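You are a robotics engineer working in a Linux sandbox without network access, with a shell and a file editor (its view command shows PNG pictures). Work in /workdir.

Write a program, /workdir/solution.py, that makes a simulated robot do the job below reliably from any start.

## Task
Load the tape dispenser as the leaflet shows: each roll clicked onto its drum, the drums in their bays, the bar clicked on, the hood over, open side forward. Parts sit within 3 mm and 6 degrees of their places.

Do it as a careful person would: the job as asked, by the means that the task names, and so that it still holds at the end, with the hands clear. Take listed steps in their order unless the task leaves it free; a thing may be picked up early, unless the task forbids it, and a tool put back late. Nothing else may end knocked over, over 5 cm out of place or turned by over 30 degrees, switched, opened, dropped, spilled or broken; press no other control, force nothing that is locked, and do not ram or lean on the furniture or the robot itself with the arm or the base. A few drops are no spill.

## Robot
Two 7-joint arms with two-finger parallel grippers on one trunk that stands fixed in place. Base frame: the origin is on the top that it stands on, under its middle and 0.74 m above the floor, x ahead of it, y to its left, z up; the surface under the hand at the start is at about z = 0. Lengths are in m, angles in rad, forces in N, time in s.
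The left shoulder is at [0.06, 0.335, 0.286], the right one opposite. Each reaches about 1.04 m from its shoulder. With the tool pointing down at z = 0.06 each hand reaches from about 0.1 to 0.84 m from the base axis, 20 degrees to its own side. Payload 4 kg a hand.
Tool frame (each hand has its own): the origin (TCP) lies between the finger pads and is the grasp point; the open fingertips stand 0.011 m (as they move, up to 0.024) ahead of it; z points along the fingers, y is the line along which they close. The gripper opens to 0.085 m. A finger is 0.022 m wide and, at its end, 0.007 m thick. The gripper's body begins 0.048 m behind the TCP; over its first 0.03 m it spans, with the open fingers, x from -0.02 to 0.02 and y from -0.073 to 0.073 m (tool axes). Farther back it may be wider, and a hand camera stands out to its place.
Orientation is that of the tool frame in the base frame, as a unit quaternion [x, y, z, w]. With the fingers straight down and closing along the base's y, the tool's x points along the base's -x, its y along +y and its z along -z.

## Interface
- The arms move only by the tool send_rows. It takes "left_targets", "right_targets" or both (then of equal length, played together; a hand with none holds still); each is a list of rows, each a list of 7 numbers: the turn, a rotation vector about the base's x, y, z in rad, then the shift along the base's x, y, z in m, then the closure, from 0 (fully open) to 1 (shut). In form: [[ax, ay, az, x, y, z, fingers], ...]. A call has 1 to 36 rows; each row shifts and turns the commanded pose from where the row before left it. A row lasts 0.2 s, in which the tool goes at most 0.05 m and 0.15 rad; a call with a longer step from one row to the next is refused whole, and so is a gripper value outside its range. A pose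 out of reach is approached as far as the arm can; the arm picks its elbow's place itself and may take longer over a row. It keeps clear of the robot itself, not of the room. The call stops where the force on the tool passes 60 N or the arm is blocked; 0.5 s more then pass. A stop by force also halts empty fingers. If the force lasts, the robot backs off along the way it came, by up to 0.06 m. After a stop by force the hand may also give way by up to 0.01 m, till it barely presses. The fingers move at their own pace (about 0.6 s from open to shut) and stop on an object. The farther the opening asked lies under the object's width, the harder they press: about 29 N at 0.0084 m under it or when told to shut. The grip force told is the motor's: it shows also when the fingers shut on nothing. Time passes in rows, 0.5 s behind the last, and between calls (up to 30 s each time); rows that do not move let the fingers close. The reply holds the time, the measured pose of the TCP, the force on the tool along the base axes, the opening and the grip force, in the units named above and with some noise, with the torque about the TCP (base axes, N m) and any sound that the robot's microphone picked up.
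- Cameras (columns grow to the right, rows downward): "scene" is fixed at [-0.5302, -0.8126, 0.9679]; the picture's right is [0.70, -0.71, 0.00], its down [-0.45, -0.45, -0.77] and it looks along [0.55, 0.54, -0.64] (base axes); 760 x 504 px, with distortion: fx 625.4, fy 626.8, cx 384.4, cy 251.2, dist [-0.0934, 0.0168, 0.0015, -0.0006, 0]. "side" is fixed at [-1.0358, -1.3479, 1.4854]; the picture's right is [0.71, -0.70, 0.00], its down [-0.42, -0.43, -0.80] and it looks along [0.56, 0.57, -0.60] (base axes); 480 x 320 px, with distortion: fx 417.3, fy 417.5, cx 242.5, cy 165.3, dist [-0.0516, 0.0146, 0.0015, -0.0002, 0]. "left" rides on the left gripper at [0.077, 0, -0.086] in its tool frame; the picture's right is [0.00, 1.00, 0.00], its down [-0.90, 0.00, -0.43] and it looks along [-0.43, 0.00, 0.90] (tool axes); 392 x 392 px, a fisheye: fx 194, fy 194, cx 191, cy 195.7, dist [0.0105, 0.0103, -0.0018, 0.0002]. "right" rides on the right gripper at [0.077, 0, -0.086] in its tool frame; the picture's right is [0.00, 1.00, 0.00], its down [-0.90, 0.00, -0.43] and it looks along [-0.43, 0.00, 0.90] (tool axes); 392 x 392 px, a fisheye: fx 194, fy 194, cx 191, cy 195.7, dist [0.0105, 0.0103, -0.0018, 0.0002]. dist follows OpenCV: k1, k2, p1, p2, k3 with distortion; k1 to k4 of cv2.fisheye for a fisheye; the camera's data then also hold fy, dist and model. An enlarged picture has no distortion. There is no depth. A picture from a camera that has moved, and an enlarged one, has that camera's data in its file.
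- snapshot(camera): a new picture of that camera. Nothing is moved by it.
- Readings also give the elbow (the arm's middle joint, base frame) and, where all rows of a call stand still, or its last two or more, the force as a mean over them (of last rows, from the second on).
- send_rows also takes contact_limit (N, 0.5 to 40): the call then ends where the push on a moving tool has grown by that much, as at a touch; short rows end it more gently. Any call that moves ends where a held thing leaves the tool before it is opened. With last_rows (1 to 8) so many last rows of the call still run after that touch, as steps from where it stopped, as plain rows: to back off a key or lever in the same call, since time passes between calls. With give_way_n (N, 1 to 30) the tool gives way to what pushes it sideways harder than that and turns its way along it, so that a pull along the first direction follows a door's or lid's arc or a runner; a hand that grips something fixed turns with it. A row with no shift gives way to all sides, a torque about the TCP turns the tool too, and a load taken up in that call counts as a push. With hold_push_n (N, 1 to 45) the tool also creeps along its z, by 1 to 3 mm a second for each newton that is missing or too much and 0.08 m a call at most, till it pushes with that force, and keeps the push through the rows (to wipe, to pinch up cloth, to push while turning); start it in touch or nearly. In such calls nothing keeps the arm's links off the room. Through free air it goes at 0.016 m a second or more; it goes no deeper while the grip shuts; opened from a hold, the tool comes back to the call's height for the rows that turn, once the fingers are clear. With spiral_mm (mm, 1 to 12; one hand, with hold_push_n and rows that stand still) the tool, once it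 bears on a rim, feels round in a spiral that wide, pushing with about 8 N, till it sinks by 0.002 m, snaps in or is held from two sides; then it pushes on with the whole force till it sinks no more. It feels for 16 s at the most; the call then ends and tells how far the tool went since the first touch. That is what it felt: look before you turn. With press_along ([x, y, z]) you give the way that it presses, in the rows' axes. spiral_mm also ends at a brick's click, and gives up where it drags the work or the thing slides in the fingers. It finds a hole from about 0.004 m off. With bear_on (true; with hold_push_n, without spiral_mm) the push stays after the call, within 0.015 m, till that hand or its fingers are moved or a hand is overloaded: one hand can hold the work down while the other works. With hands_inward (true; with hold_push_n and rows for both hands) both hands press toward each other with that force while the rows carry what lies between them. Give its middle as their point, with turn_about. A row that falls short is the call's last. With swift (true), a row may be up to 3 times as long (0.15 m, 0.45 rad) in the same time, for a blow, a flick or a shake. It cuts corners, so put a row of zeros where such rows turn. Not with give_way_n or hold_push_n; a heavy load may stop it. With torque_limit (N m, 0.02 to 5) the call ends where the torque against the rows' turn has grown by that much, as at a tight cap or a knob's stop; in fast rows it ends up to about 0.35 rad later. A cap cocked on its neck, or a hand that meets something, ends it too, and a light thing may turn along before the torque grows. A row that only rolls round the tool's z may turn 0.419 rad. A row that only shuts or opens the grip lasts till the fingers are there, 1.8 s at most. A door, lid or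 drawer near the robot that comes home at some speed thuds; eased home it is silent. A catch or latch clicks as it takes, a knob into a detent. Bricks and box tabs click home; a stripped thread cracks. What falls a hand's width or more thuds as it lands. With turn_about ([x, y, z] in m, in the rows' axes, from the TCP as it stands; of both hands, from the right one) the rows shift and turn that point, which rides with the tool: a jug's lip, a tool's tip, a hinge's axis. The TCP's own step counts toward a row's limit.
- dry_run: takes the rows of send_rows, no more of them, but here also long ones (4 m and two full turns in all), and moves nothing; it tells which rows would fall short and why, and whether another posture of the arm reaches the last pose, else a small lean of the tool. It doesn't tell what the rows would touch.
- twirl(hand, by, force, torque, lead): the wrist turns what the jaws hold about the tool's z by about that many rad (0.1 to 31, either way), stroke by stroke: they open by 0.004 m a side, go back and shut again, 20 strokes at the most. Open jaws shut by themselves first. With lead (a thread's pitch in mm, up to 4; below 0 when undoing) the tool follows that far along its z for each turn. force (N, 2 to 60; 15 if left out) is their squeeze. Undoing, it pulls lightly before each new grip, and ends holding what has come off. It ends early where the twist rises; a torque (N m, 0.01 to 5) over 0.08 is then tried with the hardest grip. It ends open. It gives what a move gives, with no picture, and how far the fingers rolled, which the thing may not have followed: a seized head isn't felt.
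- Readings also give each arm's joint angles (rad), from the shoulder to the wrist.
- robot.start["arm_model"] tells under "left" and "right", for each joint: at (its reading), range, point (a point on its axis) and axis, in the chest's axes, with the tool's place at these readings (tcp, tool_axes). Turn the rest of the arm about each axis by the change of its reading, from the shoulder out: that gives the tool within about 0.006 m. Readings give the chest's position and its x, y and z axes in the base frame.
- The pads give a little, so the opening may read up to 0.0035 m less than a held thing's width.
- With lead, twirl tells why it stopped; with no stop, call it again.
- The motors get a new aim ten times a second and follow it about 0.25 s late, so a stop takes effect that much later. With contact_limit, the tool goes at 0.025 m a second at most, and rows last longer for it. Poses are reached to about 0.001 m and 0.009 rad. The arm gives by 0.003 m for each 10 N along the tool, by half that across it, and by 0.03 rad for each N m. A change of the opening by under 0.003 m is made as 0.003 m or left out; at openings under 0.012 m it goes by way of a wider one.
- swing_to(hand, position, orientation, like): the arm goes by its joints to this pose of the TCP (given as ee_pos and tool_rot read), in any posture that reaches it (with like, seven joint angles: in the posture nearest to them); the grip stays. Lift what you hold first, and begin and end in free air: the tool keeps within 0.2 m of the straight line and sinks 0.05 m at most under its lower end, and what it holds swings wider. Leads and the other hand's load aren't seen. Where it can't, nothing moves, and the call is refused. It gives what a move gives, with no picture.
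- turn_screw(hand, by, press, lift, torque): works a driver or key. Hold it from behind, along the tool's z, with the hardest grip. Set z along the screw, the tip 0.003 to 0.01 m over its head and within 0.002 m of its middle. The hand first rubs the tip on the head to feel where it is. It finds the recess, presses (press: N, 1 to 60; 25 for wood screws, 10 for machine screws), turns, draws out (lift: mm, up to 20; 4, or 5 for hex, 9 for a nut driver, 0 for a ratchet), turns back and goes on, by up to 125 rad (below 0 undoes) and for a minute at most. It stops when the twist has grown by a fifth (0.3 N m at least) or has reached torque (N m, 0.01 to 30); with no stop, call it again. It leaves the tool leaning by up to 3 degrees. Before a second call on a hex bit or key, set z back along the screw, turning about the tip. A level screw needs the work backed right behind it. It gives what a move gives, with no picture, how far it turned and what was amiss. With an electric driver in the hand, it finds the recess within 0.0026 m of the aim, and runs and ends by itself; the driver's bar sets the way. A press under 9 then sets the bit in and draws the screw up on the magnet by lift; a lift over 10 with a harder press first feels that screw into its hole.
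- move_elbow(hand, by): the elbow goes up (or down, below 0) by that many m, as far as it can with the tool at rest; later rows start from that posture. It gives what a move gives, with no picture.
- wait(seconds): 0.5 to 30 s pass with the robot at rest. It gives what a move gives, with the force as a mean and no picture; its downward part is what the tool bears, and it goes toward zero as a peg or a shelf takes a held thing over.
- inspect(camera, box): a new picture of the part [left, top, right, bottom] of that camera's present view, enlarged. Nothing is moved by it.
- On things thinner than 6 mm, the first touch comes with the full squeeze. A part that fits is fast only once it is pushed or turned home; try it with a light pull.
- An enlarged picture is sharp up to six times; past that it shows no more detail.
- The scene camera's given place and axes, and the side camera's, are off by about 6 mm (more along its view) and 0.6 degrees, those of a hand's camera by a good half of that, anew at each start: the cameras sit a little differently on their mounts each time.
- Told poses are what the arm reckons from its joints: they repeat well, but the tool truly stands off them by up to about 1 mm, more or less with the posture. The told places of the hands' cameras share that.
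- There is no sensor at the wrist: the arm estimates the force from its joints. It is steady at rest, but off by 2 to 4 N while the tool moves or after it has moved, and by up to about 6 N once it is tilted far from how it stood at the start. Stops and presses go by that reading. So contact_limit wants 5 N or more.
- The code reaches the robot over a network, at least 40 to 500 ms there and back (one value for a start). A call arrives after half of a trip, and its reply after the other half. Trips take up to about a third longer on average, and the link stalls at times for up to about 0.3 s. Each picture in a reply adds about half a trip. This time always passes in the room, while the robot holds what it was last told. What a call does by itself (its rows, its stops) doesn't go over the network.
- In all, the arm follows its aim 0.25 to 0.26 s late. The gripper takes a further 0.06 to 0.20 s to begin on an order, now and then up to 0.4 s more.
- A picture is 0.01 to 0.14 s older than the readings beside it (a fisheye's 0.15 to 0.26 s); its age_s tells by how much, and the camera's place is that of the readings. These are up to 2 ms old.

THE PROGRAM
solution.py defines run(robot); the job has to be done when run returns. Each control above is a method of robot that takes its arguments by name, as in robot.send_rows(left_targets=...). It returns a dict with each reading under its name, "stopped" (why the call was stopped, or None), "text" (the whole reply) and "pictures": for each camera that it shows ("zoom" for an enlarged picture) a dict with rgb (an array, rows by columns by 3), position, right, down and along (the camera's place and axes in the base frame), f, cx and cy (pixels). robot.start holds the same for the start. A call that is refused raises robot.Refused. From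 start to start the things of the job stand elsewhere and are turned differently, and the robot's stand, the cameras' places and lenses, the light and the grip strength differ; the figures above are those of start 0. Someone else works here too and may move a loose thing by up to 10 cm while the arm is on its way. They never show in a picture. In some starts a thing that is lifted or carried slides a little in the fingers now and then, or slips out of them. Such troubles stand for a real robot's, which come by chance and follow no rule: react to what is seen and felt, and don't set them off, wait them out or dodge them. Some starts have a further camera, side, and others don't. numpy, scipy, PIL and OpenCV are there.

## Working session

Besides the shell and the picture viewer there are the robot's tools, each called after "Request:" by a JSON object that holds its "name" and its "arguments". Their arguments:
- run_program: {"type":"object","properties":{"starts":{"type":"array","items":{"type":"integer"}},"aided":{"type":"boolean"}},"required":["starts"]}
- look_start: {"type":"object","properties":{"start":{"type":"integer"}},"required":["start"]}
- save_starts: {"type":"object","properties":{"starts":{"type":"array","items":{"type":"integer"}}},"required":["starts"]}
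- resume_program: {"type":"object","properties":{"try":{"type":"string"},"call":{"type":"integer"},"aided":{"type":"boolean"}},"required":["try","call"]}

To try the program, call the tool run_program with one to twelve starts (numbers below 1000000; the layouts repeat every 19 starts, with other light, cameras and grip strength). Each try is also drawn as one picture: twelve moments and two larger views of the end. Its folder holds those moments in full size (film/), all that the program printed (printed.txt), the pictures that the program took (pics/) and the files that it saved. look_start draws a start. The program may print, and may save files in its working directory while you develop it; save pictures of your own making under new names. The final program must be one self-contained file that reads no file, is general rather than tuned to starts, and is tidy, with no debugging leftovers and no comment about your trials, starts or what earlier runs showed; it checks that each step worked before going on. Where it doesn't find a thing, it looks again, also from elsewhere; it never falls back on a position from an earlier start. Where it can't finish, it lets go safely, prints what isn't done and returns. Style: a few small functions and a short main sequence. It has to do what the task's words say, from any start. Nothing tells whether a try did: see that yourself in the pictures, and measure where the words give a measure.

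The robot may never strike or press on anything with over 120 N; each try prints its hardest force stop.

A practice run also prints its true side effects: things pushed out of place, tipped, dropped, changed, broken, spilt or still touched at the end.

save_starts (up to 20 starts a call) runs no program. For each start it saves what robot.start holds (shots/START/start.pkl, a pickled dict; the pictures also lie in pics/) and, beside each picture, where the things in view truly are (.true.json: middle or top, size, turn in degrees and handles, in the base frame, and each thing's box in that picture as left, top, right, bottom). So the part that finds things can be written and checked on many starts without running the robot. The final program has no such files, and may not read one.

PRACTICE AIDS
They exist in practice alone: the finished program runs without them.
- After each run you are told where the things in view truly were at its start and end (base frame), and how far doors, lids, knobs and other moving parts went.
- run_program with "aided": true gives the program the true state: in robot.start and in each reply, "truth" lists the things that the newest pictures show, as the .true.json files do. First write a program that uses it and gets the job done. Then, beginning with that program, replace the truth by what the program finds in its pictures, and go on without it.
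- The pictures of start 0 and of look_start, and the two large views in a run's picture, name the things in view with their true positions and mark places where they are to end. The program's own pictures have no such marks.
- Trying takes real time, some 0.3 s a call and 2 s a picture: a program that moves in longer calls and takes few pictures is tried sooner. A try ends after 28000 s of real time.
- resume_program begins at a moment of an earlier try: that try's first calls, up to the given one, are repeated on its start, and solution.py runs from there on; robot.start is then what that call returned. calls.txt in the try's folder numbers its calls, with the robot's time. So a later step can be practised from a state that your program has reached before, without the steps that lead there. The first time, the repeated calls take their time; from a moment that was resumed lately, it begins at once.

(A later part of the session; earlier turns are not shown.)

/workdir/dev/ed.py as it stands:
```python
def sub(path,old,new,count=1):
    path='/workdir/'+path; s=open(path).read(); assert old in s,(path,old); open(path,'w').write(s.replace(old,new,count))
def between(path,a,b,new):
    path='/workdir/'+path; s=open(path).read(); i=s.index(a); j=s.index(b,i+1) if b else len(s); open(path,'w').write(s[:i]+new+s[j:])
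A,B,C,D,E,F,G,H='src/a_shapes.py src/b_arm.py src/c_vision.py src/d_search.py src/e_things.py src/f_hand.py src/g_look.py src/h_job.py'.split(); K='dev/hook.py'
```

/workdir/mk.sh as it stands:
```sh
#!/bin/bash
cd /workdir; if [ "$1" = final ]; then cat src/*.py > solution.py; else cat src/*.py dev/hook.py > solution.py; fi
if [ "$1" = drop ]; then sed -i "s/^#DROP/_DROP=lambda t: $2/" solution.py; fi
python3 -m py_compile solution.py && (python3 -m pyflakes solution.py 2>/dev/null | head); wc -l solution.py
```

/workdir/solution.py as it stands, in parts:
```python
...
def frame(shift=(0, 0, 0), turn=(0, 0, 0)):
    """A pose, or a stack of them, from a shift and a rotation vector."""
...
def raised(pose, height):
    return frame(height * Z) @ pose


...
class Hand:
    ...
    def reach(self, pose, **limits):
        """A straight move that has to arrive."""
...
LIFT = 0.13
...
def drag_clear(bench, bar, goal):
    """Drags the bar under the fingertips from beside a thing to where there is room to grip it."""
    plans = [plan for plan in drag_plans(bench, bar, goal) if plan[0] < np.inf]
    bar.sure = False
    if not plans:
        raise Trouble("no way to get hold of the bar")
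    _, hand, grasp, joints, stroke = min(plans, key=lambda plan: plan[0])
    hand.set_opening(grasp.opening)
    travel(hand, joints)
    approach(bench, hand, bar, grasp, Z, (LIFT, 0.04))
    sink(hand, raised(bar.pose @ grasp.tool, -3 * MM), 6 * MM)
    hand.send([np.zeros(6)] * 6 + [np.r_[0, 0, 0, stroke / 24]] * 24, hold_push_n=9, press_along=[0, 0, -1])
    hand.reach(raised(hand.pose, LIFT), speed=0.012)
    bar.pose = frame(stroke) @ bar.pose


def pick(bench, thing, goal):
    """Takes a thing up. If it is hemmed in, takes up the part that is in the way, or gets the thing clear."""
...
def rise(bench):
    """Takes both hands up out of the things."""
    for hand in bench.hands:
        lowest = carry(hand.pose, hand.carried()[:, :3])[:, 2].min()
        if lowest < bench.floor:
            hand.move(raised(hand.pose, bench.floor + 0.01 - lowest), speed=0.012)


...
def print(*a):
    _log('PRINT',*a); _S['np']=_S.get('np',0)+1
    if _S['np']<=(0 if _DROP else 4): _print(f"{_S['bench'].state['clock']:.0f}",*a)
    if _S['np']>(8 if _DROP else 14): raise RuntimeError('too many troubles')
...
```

```bash
cd /workdir; awk '$1>254 && $1<330' runs/072_start158/log.txt | cut -c1-200 | head -50; awk '$2>270 && $2<300' runs/072_start158/calls.txt | cut -c1-220
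```

```text
  254.7 find bar
  254.7 study bar [ 0.27 -0.35  0.02]
  254.7 judge 
  254.7   fit#46 bar r1 share 0.96 d [  0.65   0.14 -12.43] 2.1deg err [ 0.97 -0.17  3.97] tilt 2.1/0 yaw -176.9/3.0 0.1s
  254.7   fit#47 bar r1 share 1.00 d [-0.83 -0.08  0.07] 0.2deg err [ 0.14 -0.26  0.07] tilt 0.2/0 yaw -176.9/3.0 0.1s
  254.7   fit#48 bar r1 share 0.84 d [-0.32 -0.03 -3.72] 0.1deg err [ 0.65 -0.21 10.28] tilt 0.1/0 yaw -176.9/3.0 0.1s
  254.7   fit#49 bar r1 share 0.69 d [-0.82  1.94 -0.09] 0.3deg err [0.15 1.77 1.91] tilt 89.7/0 yaw -176.9/3.0 0.1s
  254.7   fit#50 bar r1 share 0.65 d [-0.21  1.71  0.  ] 0.3deg err [ 0.76  1.54 16.  ] tilt 89.7/0 yaw -176.9/3.0 0.1s
  254.7  -> judge 1.00 1.00
  254.7  -> study True
  254.7   offsets bar 29.0 -51.6 0.4
  254.7 pick bar
  254.7 drag_clear [ -5.66 -98.47   6.36]
  268.0   width left 85.0/0.0 -> 0.0/28.6
  268.0 travel left [ 1.24  0.88  0.    0.96 -0.08  1.05  0.31] [ 0.27 -0.34  0.17] 15deg
  276.2   fit#51 bar l1 share 0.70 d [1.02 1.48 0.6 ] 0.2deg err [1.16 1.22 0.66] tilt 0.3/0 yaw -176.7/3.0 0.1s
  276.2   fit#52 bar l1 share 1.00 d [0.8  2.43 1.01] 9.1deg err [0.94 2.17 1.08] tilt 9.3/0 yaw -176.8/3.0 0.1s
  279.2   fit#53 bar l1 share 0.76 d [-0.55 -0.45 -0.06] 1.4deg err [0.4  1.73 1.02] tilt 8.0/0 yaw -177.1/3.0 0.1s
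  281.4 sink off [ 0.29  0.28 19.13] [ 0.15 -0.24 -0.06]
  284.2  -> sink True off [ 0.79 -0.52  0.83] [-0.19  0.24 -0.01] F [1.3, -0.6, 3.0]
  293.6    ! send_rows   left hand out of reach, approached as far as the arm can: row 7 (row 7: joint 4 at its end (1 is at the shoulder); short by 0.012 m and 0.0 rad)
  295.8    ! send_rows   left hand out of reach, approached as far as the arm can: row 3 (row 3: joint 4 at its end (1 is at the shoulder); short by 0.012 m and 0.017 rad)
  297.3    ! send_rows   left hand out of reach, approached as far as the arm can: row 2 (row 2: joint 4 at its end (1 is at the shoulder); short by 0.012 m and 0.017 rad)
  297.3 PRINT the left hand was held up; trying again
  299.1    ! send_rows   left hand out of reach, approached as far as the arm can: row 3 (row 3: joint 4 at its end (1 is at the shoulder); short by 0.012 m and 0.0 rad)
  299.1 find bar
  299.1 study bar [ 0.27 -0.34  0.01]
  299.1 travel right [-0.32  0.17 -0.    2.13 -0.15  1.21 -0.2 ] [ 0.26 -0.35  0.21] 22deg
  310.0 judge 
  310.0   fit#54 bar r1 share 0.42 d [-1.73 18.26  4.96] 4.1deg err [-52.33  65.99   5.98] tilt 4.5/0 yaw -177.8/0.0 0.1s
  310.0   fit#55 bar r1 share 0.35 d [-1.39  1.2   0.21] 0.7deg err [-53.73  67.19   0.21] tilt 0.1/0 yaw -177.1/0.0 0.0s
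  310.0   fit#56 bar r1 share 0.37 d [-3.88 -3.06 -0.34] 0.7deg err [-56.21  62.92  13.66] tilt 0.1/0 yaw -177.1/0.0 0.0s
  310.0   fit#57 bar r1 share 0.30 d [  0.66 -13.6   -0.95] 0.7deg err [-51.68  52.38   1.05] tilt 90.0/0 yaw -177.2/0.0 0.0s
  310.0   fit#58 bar r1 share 0.39 d [ 0.12 -6.21 -0.35] 0.7deg err [-52.22  59.78  15.65] tilt 90.1/0 yaw -177.1/0.0 0.0s
  310.0  -> judge 0.39 0.39
  310.0 travel right [0.72 0.46 0.   2.   0.44 1.32 0.86] [ 0.31 -0.28  0.19] 42deg
  315.9 judge 
  315.9   fit#59 bar r2 share 0.35 d [-4.22 14.17 23.08] 14.8deg err [-54.83  61.89  24.1 ] tilt 20.9/0 yaw 179.1/0.0 0.1s
  315.9   fit#60 bar r2 share 0.62 d [-0.26  5.23  0.33] 3.7deg err [-55.08  67.12   0.33] tilt 0.1/0 yaw -177.2/0.0 0.1s
  315.9   fit#61 bar r2 share 0.33 d [-1.54 -2.24  9.73] 3.8deg err [-56.36  59.65  23.73] tilt 0.1/0 yaw -177.1/0.0 0.1s
  315.9   fit#62 bar r2 share 0.56 d [-0.03  0.58  0.04] 3.5deg err [-54.85  62.47   2.04] tilt 90.0/0 yaw -177.4/0.0 0.1s
  315.9   fit#63 bar r2 share 0.38 d [ 0.66 -3.98  5.2 ] 3.8deg err [-54.16  57.91  21.2 ] tilt 90.1/0 yaw -177.1/0.0 0.1s
  315.9  -> judge 0.62 0.62
  315.9  -> study False
  315.9 travel right [0.46 0.04 0.   1.99 0.31 1.35 1.31] [ 0.31 -0.31  0.28] 22deg
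  320.3 travel right [-0.8  -0.04 -0.    2.09 -0.21  1.42  0.25] [ 0.22 -0.4   0.27] 22deg
  326.1 travel right [-1.46  0.17 -0.    2.16 -0.41  1.45 -0.36] [ 0.2  -0.45  0.25] 42deg
99 271.6 s swing_to
100 275.0 s swing_to
101 276.2 s send_rows
102 276.7 s inspect
103 279.2 s send_rows
104 279.7 s inspect
105 281.4 s send_rows
106 284.2 s send_rows
107 291.1 s send_rows
108 293.6 s send_rows
109 295.8 s send_rows
110 297.3 s send_rows
111 299.1 s send_rows
```

View /workdir/runs/072_start158/film.png

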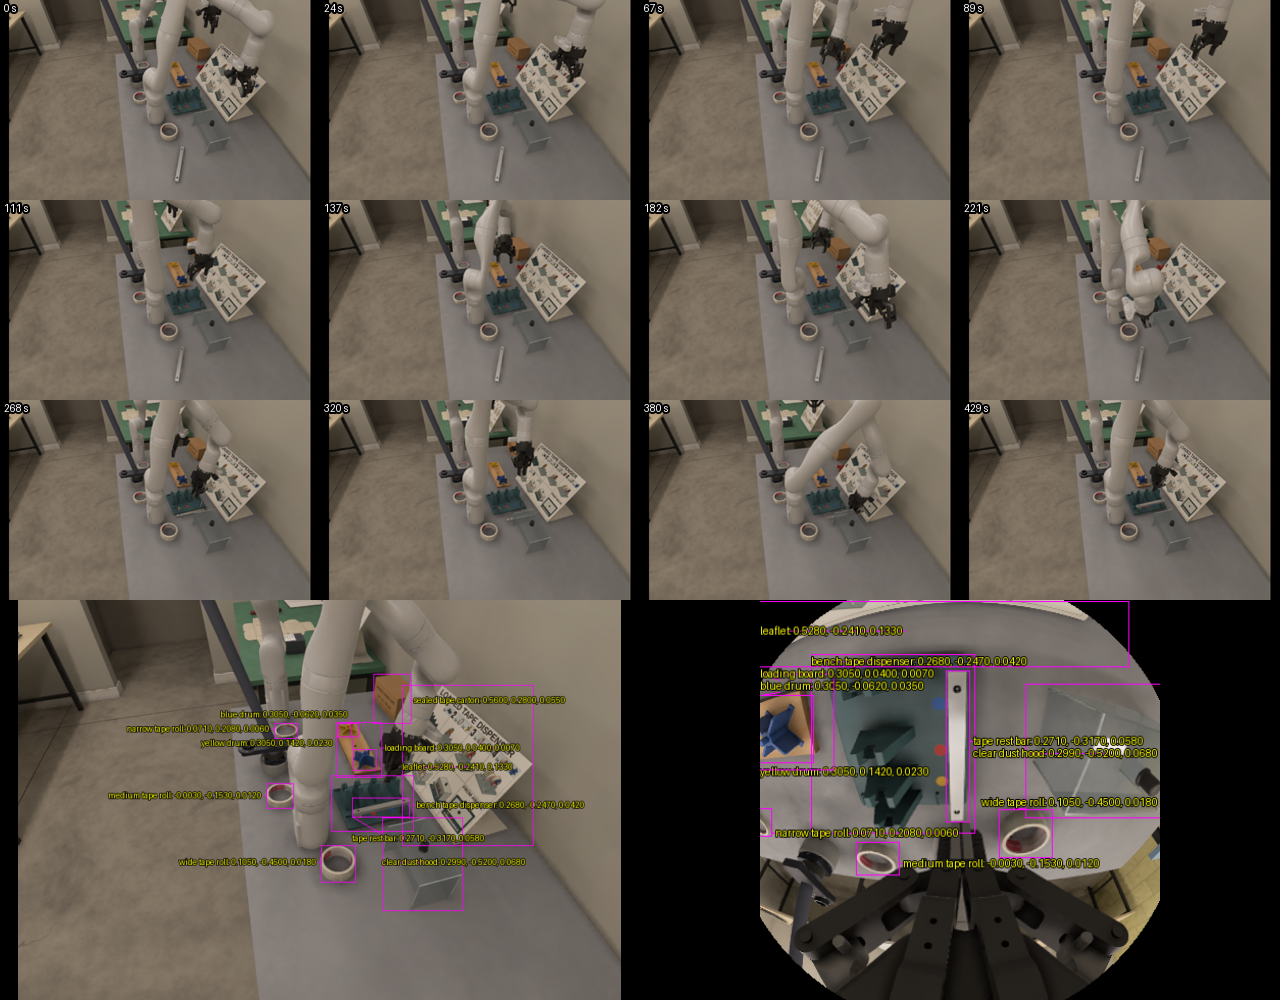

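```bash
cd /workdir; cat > /tmp/e.py <<'E'
exec(open('/workdir/dev/ed.py').read())
sub(H,'''    hand.reach(raised(hand.pose, LIFT), speed=0.012)
    bar.pose = frame(stroke) @ bar.pose
''','''    bar.pose = frame(stroke) @ bar.pose
    hand.reach(raised(hand.pose, 0.05), speed=0.012)
    rise(bench)
''')
E
python3 /tmp/e.py; ./mk.sh final; awk 'length>120' solution.py; python3 -m pyflakes solution.py 2>&1 | head; python3 -c "import solution"; grep -nE "_log|truth|open\(|DROP" solution.py; cp solution.py dev/final_v4.py; rm -rf dev/src_v7; cp -r src dev/src_v7; head -30 solution.py
```

```text
2221 solution.py
python3.13: No module named pyflakes
"""Loads the tape dispenser: rolls onto drums, drums into their bays, then the bar and the hood.

Every thing has a small solid model. The models are found in the pictures by their edges and
colours, and the same models keep the arms clear of the things. A pose is a 4 x 4 matrix.
"""
import itertools
from collections import namedtuple
from functools import lru_cache

import cv2
import numpy as np
from scipy.optimize import least_squares
from scipy.sparse.csgraph import dijkstra
from scipy.spatial import ConvexHull, cKDTree
from scipy.spatial.distance import cdist
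from scipy.spatial.transform import Rotation

MM = 0.001
DEG = np.pi / 180
X, Y, Z = np.eye(3)
RANDOM = np.random.default_rng(0)


class Trouble(Exception):
    """A step didn't work out."""


class Missing(Trouble):
    """A thing can't be found."""
```

Request:
{"name": "run_program", "arguments": {"starts": [1034,1035,1036,1037,1038,1039,1040,1041,1042,1043]}}

```text
start 1034: the program ran to its end; ended at 897 s after 416 calls; force stops 0; side effects: none; picture: runs/073_start1034/film.png
truly, at the start (base frame, m): bench tape dispenser middle [0.321, -0.28, 0.042], turned 176.0 degrees; yellow drum middle [0.396, 0.127, 0.023], turned -90.0 degrees; red drum middle [0.397, 0.025, 0.029], turned -90.0 degrees; blue drum middle [0.397, -0.077, 0.035], turned -90.0 degrees; clear dust hood middle [0.369, -0.561, 0.068], turned -5.0 degrees; narrow tape roll middle [0.121, 0.1, 0.006], turned -51.0 degrees; medium tape roll middle [0.238, -0.073, 0.012], turned 120.0 degrees; wide tape roll middle [0.157, -0.468, 0.018], turned 29.0 degrees; tape rest bar middle [0.172, -0.734, 0.006], turned -130.0 degrees; leaflet middle [0.599, -0.306, 0.133], turned -89.0 degrees; loading board middle [0.397, 0.025, 0.007], turned -90.0 degrees
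truly, at the end (base frame, m): bench tape dispenser middle [0.321, -0.28, 0.042], turned 176.0 degrees; yellow drum middle [0.38, -0.301, 0.07], turned -94.0 degrees; red drum middle [0.332, -0.297, 0.07], turned 86.0 degrees; blue drum middle [0.271, -0.293, 0.07], turned -95.0 degrees; clear dust hood middle [0.32, -0.296, 0.082], turned 176.0 degrees; narrow tape roll middle [0.38, -0.301, 0.07], turned 86.0 degrees; medium tape roll middle [0.332, -0.297, 0.07], turned -94.0 degrees; wide tape roll middle [0.271, -0.293, 0.07], turned 85.0 degrees; tape rest bar middle [0.326, -0.21, 0.058], turned -4.0 degrees; leaflet middle [0.599, -0.306, 0.133], turned -89.0 degrees; loading board middle [0.397, 0.026, 0.007], turned -90.0 degrees

start 1035: the program ran to its end; ended at 885 s after 481 calls; force stops 0; side effects: none; picture: runs/073_start1035/film.png
truly, at the start (base frame, m): bench tape dispenser middle [0.355, 0.132, 0.042], turned 179.0 degrees; yellow drum middle [0.355, 0.492, 0.023], turned -90.0 degrees; red drum middle [0.523, 0.401, 0.025], turned -57.0 degrees; blue drum middle [0.246, 0.343, 0.031], turned -116.0 degrees; clear dust hood middle [0.351, -0.086, 0.068], turned -91.0 degrees; narrow tape roll middle [0.128, 0.521, 0.006], turned -116.0 degrees; medium tape roll middle [0.094, 0.168, 0.012], turned 132.0 degrees; wide tape roll middle [0.126, -0.036, 0.018], turned 99.0 degrees; tape rest bar middle [0.253, -0.294, 0.006], turned -48.0 degrees; loading board middle [0.355, 0.39, 0.007], turned -90.0 degrees; leaflet middle [0.598, 0.071, 0.133], turned -90.0 degrees; sealed tape carton middle [0.61, 0.63, 0.055], turned -84.0 degrees
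truly, at the end (base frame, m): bench tape dispenser middle [0.355, 0.132, 0.042], turned 179.0 degrees; yellow drum middle [0.415, 0.114, 0.07], turned 90.0 degrees; red drum middle [0.367, 0.115, 0.07], turned -92.0 degrees; blue drum middle [0.306, 0.117, 0.07], turned -91.0 degrees; clear dust hood middle [0.355, 0.116, 0.082], turned 178.0 degrees; narrow tape roll middle [0.415, 0.114, 0.07], turned 90.0 degrees; medium tape roll middle [0.367, 0.115, 0.07], turned 88.0 degrees; wide tape roll middle [0.306, 0.117, 0.07], turned -91.0 degrees; tape rest bar middle [0.357, 0.202, 0.058], turned -1.0 degrees; leaflet middle [0.598, 0.071, 0.133], turned -90.0 degrees; loading board middle [0.355, 0.39, 0.007], turned -90.0 degrees

start 1036: the program ran to its end; ended at 857 s after 427 calls; force stops 0; side effects: none; picture: runs/073_start1036/film.png
truly, at the start (base frame, m): bench tape dispenser middle [0.245, 0.057, 0.042], turned -53.0 degrees; yellow drum middle [0.42, 0.48, 0.023], turned -89.0 degrees; red drum middle [0.421, 0.378, 0.029], turned -89.0 degrees; blue drum middle [0.422, 0.277, 0.035], turned -89.0 degrees; clear dust hood middle [0.36, -0.2, 0.068], turned 147.0 degrees; narrow tape roll middle [0.108, 0.448, 0.006], turned 174.0 degrees; medium tape roll middle [0.168, 0.317, 0.012], turned -86.0 degrees; wide tape roll middle [0.085, -0.195, 0.018], turned -143.0 degrees; tape rest bar middle [0.328, -0.372, 0.006], turned 26.0 degrees; loading board middle [0.421, 0.378, 0.007], turned -89.0 degrees; leaflet middle [0.588, 0.115, 0.133], turned -90.0 degrees; sealed tape carton middle [0.61, 0.63, 0.055], turned -84.0 degrees
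truly, at the end (base frame, m): bench tape dispenser middle [0.245, 0.057, 0.042], turned -53.0 degrees; yellow drum middle [0.221, 0.114, 0.07], turned -143.0 degrees; red drum middle [0.25, 0.077, 0.07], turned -143.0 degrees; blue drum middle [0.287, 0.029, 0.07], turned -143.0 degrees; clear dust hood middle [0.257, 0.067, 0.082], turned -52.0 degrees; narrow tape roll middle [0.221, 0.114, 0.07], turned 37.0 degrees; medium tape roll middle [0.25, 0.077, 0.07], turned 37.0 degrees; wide tape roll middle [0.287, 0.029, 0.07], turned -143.0 degrees; tape rest bar middle [0.19, 0.015, 0.058], turned -53.0 degrees; leaflet middle [0.588, 0.115, 0.133], turned -90.0 degrees; loading board middle [0.422, 0.378, 0.007], turned -90.0 degrees
the bar isn't where it was; trying again

start 1037: the program ran to its end; ended at 937 s after 474 calls; force stops 0; side effects: none; picture: runs/073_start1037/film.png
truly, at the start (base frame, m): bench tape dispenser middle [0.291, 0.298, 0.042], turned -88.0 degrees; yellow drum middle [0.361, 0.729, 0.023], turned -82.0 degrees; red drum middle [0.375, 0.628, 0.029], turned -82.0 degrees; blue drum middle [0.389, 0.527, 0.035], turned -82.0 degrees; clear dust hood middle [0.435, -0.03, 0.068], turned -13.0 degrees; narrow tape roll middle [0.105, 0.714, 0.006], turned -133.0 degrees; medium tape roll middle [0.158, 0.558, 0.012], turned 46.0 degrees; wide tape roll middle [0.213, 0.069, 0.018], turned 66.0 degrees; tape rest bar middle [0.172, -0.1, 0.006], turned 4.0 degrees; loading board middle [0.375, 0.628, 0.007], turned -82.0 degrees; sealed tape carton middle [0.61, 0.83, 0.055], turned -84.0 degrees; leaflet middle [0.588, 0.33, 0.133], turned -97.0 degrees
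truly, at the end (base frame, m): bench tape dispenser middle [0.291, 0.298, 0.042], turned -88.0 degrees; yellow drum middle [0.304, 0.359, 0.07], turned -178.0 degrees; red drum middle [0.307, 0.311, 0.07], turned 2.0 degrees; blue drum middle [0.309, 0.251, 0.07], turned 2.0 degrees; clear dust hood middle [0.307, 0.299, 0.082], turned -87.0 degrees; narrow tape roll middle [0.304, 0.359, 0.07], turned -178.0 degrees; medium tape roll middle [0.307, 0.311, 0.07], turned 2.0 degrees; wide tape roll middle [0.309, 0.251, 0.07], turned 2.0 degrees; tape rest bar middle [0.221, 0.295, 0.058], turned -88.0 degrees; leaflet middle [0.588, 0.33, 0.133], turned -97.0 degrees; loading board middle [0.375, 0.628, 0.007], turned -82.0 degrees
the 24 mm roll slipped out; trying again
the 24 mm roll slipped out; trying again

start 1038: the program ran to its end; ended at 928 s after 533 calls; force stops 0; side effects: none; picture: runs/073_start1038/film.png
truly, at the start (base frame, m): bench tape dispenser middle [0.219, 0.088, 0.042], turned 173.0 degrees; yellow drum middle [0.364, 0.53, 0.023], turned -92.0 degrees; red drum middle [0.196, 0.55, 0.025], turned -99.0 degrees; blue drum middle [0.356, 0.326, 0.035], turned -92.0 degrees; clear dust hood middle [0.354, -0.144, 0.068], turned -86.0 degrees; narrow tape roll middle [0.213, 0.336, 0.006], turned -139.0 degrees; medium tape roll middle [0.023, 0.19, 0.012], turned -89.0 degrees; wide tape roll middle [0.224, -0.086, 0.018], turned -13.0 degrees; tape rest bar middle [0.211, -0.26, 0.006], turned 66.0 degrees; sealed tape carton middle [0.61, 0.63, 0.055], turned -84.0 degrees; loading board middle [0.36, 0.428, 0.007], turned -92.0 degrees; leaflet middle [0.577, 0.182, 0.133], turned -96.0 degrees
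truly, at the end (base frame, m): bench tape dispenser middle [0.219, 0.088, 0.042], turned 173.0 degrees; yellow drum middle [0.277, 0.065, 0.07], turned -97.0 degrees; red drum middle [0.229, 0.07, 0.07], turned -97.0 degrees; blue drum middle [0.169, 0.077, 0.07], turned -97.0 degrees; clear dust hood middle [0.217, 0.072, 0.082], turned 172.0 degrees; narrow tape roll middle [0.277, 0.065, 0.07], turned -97.0 degrees; medium tape roll middle [0.229, 0.07, 0.07], turned -97.0 degrees; wide tape roll middle [0.169, 0.077, 0.07], turned 83.0 degrees; tape rest bar middle [0.228, 0.157, 0.058], turned -7.0 degrees; loading board middle [0.36, 0.428, 0.007], turned -93.0 degrees; leaflet middle [0.577, 0.182, 0.133], turned -96.0 degrees
the 12 mm roll slipped out; trying again
the loaded yellow drum slipped out; trying again
the loaded yellow drum slipped out; trying again

start 1039: the program ran to its end; ended at 872 s after 458 calls; force stops 0; side effects: none; picture: runs/073_start1039/film.png
truly, at the start (base frame, m): bench tape dispenser middle [0.225, 0.008, 0.042], turned 8.0 degrees; yellow drum middle [0.37, 0.411, 0.023], turned -93.0 degrees; red drum middle [0.406, 0.057, 0.025], turned 16.0 degrees; blue drum middle [0.358, 0.207, 0.035], turned -93.0 degrees; clear dust hood middle [0.448, -0.298, 0.068], turned -86.0 degrees; narrow tape roll middle [0.199, 0.349, 0.006], turned 144.0 degrees; medium tape roll middle [0.12, 0.185, 0.012], turned -64.0 degrees; wide tape roll middle [0.321, -0.264, 0.018], turned -95.0 degrees; tape rest bar middle [0.211, -0.413, 0.006], turned 121.0 degrees; leaflet middle [0.603, 0.036, 0.133], turned -87.0 degrees
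truly, at the end (base frame, m): bench tape dispenser middle [0.225, 0.008, 0.042], turned 8.0 degrees; yellow drum middle [0.163, 0.016, 0.07], turned 98.0 degrees; red drum middle [0.211, 0.022, 0.07], turned -82.0 degrees; blue drum middle [0.27, 0.03, 0.07], turned -82.0 degrees; clear dust hood middle [0.224, 0.024, 0.082], turned 8.0 degrees; narrow tape roll middle [0.163, 0.016, 0.07], turned -82.0 degrees; medium tape roll middle [0.211, 0.022, 0.07], turned 98.0 degrees; wide tape roll middle [0.27, 0.03, 0.07], turned -82.0 degrees; tape rest bar middle [0.234, -0.061, 0.058], turned -172.0 degrees; loading board middle [0.364, 0.309, 0.007], turned -93.0 degrees; leaflet middle [0.603, 0.036, 0.133], turned -87.0 degrees

start 1040: the program ran to its end; ended at 973 s after 515 calls; force stops 0; side effects: none; picture: runs/073_start1040/film.png
truly, at the start (base frame, m): bench tape dispenser middle [0.37, -0.01, 0.042], turned -86.0 degrees; yellow drum middle [0.377, 0.415, 0.023], turned -82.0 degrees; red drum middle [0.391, 0.314, 0.029], turned -82.0 degrees; blue drum middle [0.214, 0.11, 0.031], turned -118.0 degrees; clear dust hood middle [0.419, -0.241, 0.068], turned 96.0 degrees; narrow tape roll middle [0.19, 0.393, 0.006], turned -79.0 degrees; medium tape roll middle [0.014, 0.199, 0.012], turned -1.0 degrees; wide tape roll middle [0.181, -0.051, 0.018], turned 49.0 degrees; tape rest bar middle [0.267, -0.501, 0.006], turned 93.0 degrees; leaflet middle [0.603, -0.012, 0.133], turned -88.0 degrees; loading board middle [0.391, 0.314, 0.007], turned -82.0 degrees
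truly, at the end (base frame, m): bench tape dispenser middle [0.37, -0.01, 0.042], turned -86.0 degrees; yellow drum middle [0.382, 0.051, 0.07], turned 4.0 degrees; red drum middle [0.386, 0.004, 0.07], turned 4.0 degrees; blue drum middle [0.389, -0.057, 0.07], turned -176.0 degrees; clear dust hood middle [0.387, -0.008, 0.082], turned -86.0 degrees; narrow tape roll middle [0.382, 0.051, 0.07], turned 4.0 degrees; medium tape roll middle [0.386, 0.004, 0.07], turned -176.0 degrees; wide tape roll middle [0.389, -0.057, 0.07], turned 4.0 degrees; tape rest bar middle [0.3, -0.015, 0.058], turned -86.0 degrees; leaflet middle [0.603, -0.012, 0.133], turned -88.0 degrees; loading board middle [0.391, 0.314, 0.007], turned -82.0 degrees
the 24 mm roll slipped out; trying again
the loaded blue drum slipped out; trying again

start 1041: the program ran to its end; ended at 869 s after 476 calls; force stops 0; side effects: none; picture: runs/073_start1041/film.png
truly, at the start (base frame, m): bench tape dispenser middle [0.297, 0.162, 0.042], turned 130.0 degrees; yellow drum middle [0.445, 0.385, 0.019], turned -82.0 degrees; red drum middle [0.579, 0.287, 0.029], turned -138.0 degrees; blue drum middle [0.503, 0.219, 0.035], turned -138.0 degrees; clear dust hood middle [0.11, -0.069, 0.068], turned 49.0 degrees; narrow tape roll middle [0.468, 0.575, 0.006], turned -109.0 degrees; medium tape roll middle [0.291, 0.423, 0.012], turned 114.0 degrees; wide tape roll middle [0.039, 0.142, 0.018], turned 64.0 degrees; tape rest bar middle [0.023, -0.164, 0.006], turned 140.0 degrees; leaflet middle [0.4, -0.092, 0.133], turned -135.0 degrees; loading board middle [0.579, 0.287, 0.007], turned -138.0 degrees
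truly, at the end (base frame, m): bench tape dispenser middle [0.297, 0.162, 0.042], turned 130.0 degrees; yellow drum middle [0.322, 0.106, 0.07], turned 40.0 degrees; red drum middle [0.292, 0.142, 0.07], turned 39.0 degrees; blue drum middle [0.253, 0.189, 0.07], turned 40.0 degrees; clear dust hood middle [0.284, 0.152, 0.082], turned 130.0 degrees; narrow tape roll middle [0.322, 0.106, 0.07], turned 40.0 degrees; medium tape roll middle [0.292, 0.142, 0.07], turned -141.0 degrees; wide tape roll middle [0.253, 0.189, 0.07], turned 40.0 degrees; tape rest bar middle [0.35, 0.207, 0.058], turned -50.0 degrees; leaflet middle [0.4, -0.092, 0.133], turned -135.0 degrees; loading board middle [0.58, 0.287, 0.007], turned -138.0 degrees

start 1042: the program ran to its end; ended at 846 s after 454 calls; force stops 0; side effects: none; picture: runs/073_start1042/film.png
truly, at the start (base frame, m): bench tape dispenser middle [0.298, -0.282, 0.042], turned 28.0 degrees; yellow drum middle [0.35, 0.166, 0.023], turned -89.0 degrees; red drum middle [0.351, 0.064, 0.029], turned -89.0 degrees; blue drum middle [0.478, 0.052, 0.031], turned -55.0 degrees; clear dust hood middle [0.351, -0.492, 0.068], turned -8.0 degrees; narrow tape roll middle [0.187, 0.093, 0.006], turned -23.0 degrees; medium tape roll middle [0.181, -0.042, 0.012], turned -176.0 degrees; wide tape roll middle [0.155, -0.556, 0.018], turned 163.0 degrees; tape rest bar middle [0.32, -0.741, 0.006], turned -112.0 degrees; leaflet middle [0.594, -0.228, 0.133], turned -86.0 degrees; loading board middle [0.351, 0.064, 0.007], turned -89.0 degrees
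truly, at the end (base frame, m): bench tape dispenser middle [0.298, -0.282, 0.042], turned 28.0 degrees; yellow drum middle [0.237, -0.296, 0.07], turned -62.0 degrees; red drum middle [0.279, -0.273, 0.07], turned -62.0 degrees; blue drum middle [0.333, -0.245, 0.07], turned 118.0 degrees; clear dust hood middle [0.291, -0.268, 0.082], turned 28.0 degrees; narrow tape roll middle [0.237, -0.296, 0.07], turned 118.0 degrees; medium tape roll middle [0.279, -0.273, 0.07], turned -62.0 degrees; wide tape roll middle [0.333, -0.245, 0.07], turned 118.0 degrees; tape rest bar middle [0.331, -0.344, 0.058], turned 28.0 degrees; leaflet middle [0.594, -0.228, 0.133], turned -86.0 degrees; loading board middle [0.351, 0.064, 0.007], turned -89.0 degrees

start 1043: the program ran to its end; ended at 802 s after 444 calls; force stops 0; side effects: none; picture: runs/073_start1043/film.png
truly, at the start (base frame, m): bench tape dispenser middle [0.244, 0.116, 0.042], turned -93.0 degrees; yellow drum middle [0.544, 0.384, 0.019], turned 14.0 degrees; red drum middle [0.355, 0.39, 0.029], turned -90.0 degrees; blue drum middle [0.355, 0.288, 0.035], turned -90.0 degrees; clear dust hood middle [0.348, -0.125, 0.068], turned -93.0 degrees; narrow tape roll middle [0.075, 0.474, 0.006], turned 33.0 degrees; medium tape roll middle [0.207, 0.325, 0.012], turned 37.0 degrees; wide tape roll middle [0.36, -0.347, 0.018], turned -17.0 degrees; tape rest bar middle [0.16, -0.216, 0.006], turned 1.0 degrees; leaflet middle [0.548, 0.096, 0.133], turned -88.0 degrees; loading board middle [0.355, 0.39, 0.007], turned -90.0 degrees; sealed tape carton middle [0.61, 0.63, 0.055], turned -84.0 degrees
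truly, at the end (base frame, m): bench tape dispenser middle [0.244, 0.116, 0.042], turned -93.0 degrees; yellow drum middle [0.262, 0.175, 0.07], turned -2.0 degrees; red drum middle [0.26, 0.126, 0.07], turned -2.0 degrees; blue drum middle [0.258, 0.067, 0.07], turned -3.0 degrees; clear dust hood middle [0.26, 0.115, 0.082], turned -92.0 degrees; narrow tape roll middle [0.262, 0.175, 0.07], turned -2.0 degrees; medium tape roll middle [0.26, 0.126, 0.07], turned 178.0 degrees; wide tape roll middle [0.258, 0.067, 0.07], turned 177.0 degrees; tape rest bar middle [0.174, 0.119, 0.058], turned -93.0 degrees; leaflet middle [0.548, 0.096, 0.133], turned -88.0 degrees; loading board middle [0.354, 0.39, 0.007], turned -90.0 degrees
```

```bash
cd /workdir; cat > /tmp/m.py <<'E'
import numpy as np
# dispenser, yellow, red, blue, hood, bar: x, y, yaw
R={1034:[(.321,-.28,176),(.38,-.301,-94),(.332,-.297,86),(.271,-.293,-95),(.32,-.296,176),(.326,-.21,-4)],
1035:[(.355,.132,179),(.415,.114,90),(.367,.115,-92),(.306,.117,-91),(.355,.116,178),(.357,.202,-1)],
1036:[(.245,.057,-53),(.221,.114,-143),(.25,.077,-143),(.287,.029,-143),(.257,.067,-52),(.19,.015,-53)],
1037:[(.291,.298,-88),(.304,.359,-178),(.307,.311,2),(.309,.251,2),(.307,.299,-87),(.221,.295,-88)],
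1038:[(.219,.088,173),(.277,.065,-97),(.229,.07,-97),(.169,.077,-97),(.217,.072,172),(.228,.157,-7)],
1039:[(.225,.008,8),(.163,.016,98),(.211,.022,-82),(.27,.03,-82),(.224,.024,8),(.234,-.061,-172)],
1040:[(.37,-.01,-86),(.382,.051,4),(.386,.004,4),(.389,-.057,-176),(.387,-.008,-86),(.3,-.015,-86)],
1041:[(.297,.162,130),(.322,.106,40),(.292,.142,39),(.253,.189,40),(.284,.152,130),(.35,.207,-50)],
1042:[(.298,-.282,28),(.237,-.296,-62),(.279,-.273,-62),(.333,-.245,118),(.291,-.268,28),(.331,-.344,28)],
1043:[(.244,.116,-93),(.262,.175,-2),(.26,.126,-2),(.258,.067,-3),(.26,.115,-92),(.174,.119,-93)]}
want=[(-60,16,90,180),(-12,16,90,180),(48,16,90,180),(0,16,0,360),(0,-70,0,180)]
for s,(d,*ps) in R.items():
    a=np.radians(d[2]);M=np.array([[np.cos(a),np.sin(a)],[-np.sin(a),np.cos(a)]])
    e=[np.linalg.norm(M@(np.array(p[:2])-d[:2])*1000-w[:2]) for p,w in zip(ps,want)]
    t=[abs((p[2]-d[2]-w[2]+w[3]/2)%w[3]-w[3]/2) for p,w in zip(ps,want)]
    print(s,np.round(e,1),t)
E
python3 /tmp/m.py; for s in $(seq 1034 1043); do echo "$s: $(cat runs/073_start$s/printed.txt | tr '\n' '|')"; done; cmp solution.py runs/073_start1043/solution.py && echo same
```

```text
1034 [0.9 0.2 1.1 0.1 0.2] [0.0, 0.0, 1.0, 0.0, 0.0]
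1035 [1.  0.8 0.7 0.3 0.8] [1.0, 1.0, 0.0, 1.0, 0.0]
1036 [0.9 1.  0.8 0.9 0.9] [0.0, 0.0, 0.0, 1.0, 0.0]
1037 [1.  0.6 0.5 0.4 0.6] [0.0, 0.0, 0.0, 1.0, 0.0]
1038 [0.4 0.7 1.1 0.1 0.7] [0.0, 0.0, 0.0, 1.0, 0.0]
1039 [0.6 0.2 0.6 1.2 0.8] [0.0, 0.0, 0.0, 0.0, 0.0]
1040 [0.2 1.3 0.4 1.4 0.2] [0.0, 0.0, 0.0, 0.0, 0.0]
1041 [1.3 0.7 1.  0.8 0.6] [0.0, 1.0, 0.0, 0.0, 0.0]
1042 [0.5 1.  0.4 0.5 0.2] [0.0, 0.0, 0.0, 0.0, 0.0]
1043 [1.1 1.3 0.6 0.2 0.7] [1.0, 1.0, 0.0, 1.0, 0.0]
1034: 
1035: 
1036: the bar isn't where it was; trying again|
1037: the 24 mm roll slipped out; trying again|the 24 mm roll slipped out; trying again|
1038: the 12 mm roll slipped out; trying again|the loaded yellow drum slipped out; trying again|the loaded yellow drum slipped out; trying again|
1039: 
1040: the 24 mm roll slipped out; trying again|the loaded blue drum slipped out; trying again|
1041: 
1042: 
1043: 
same
```

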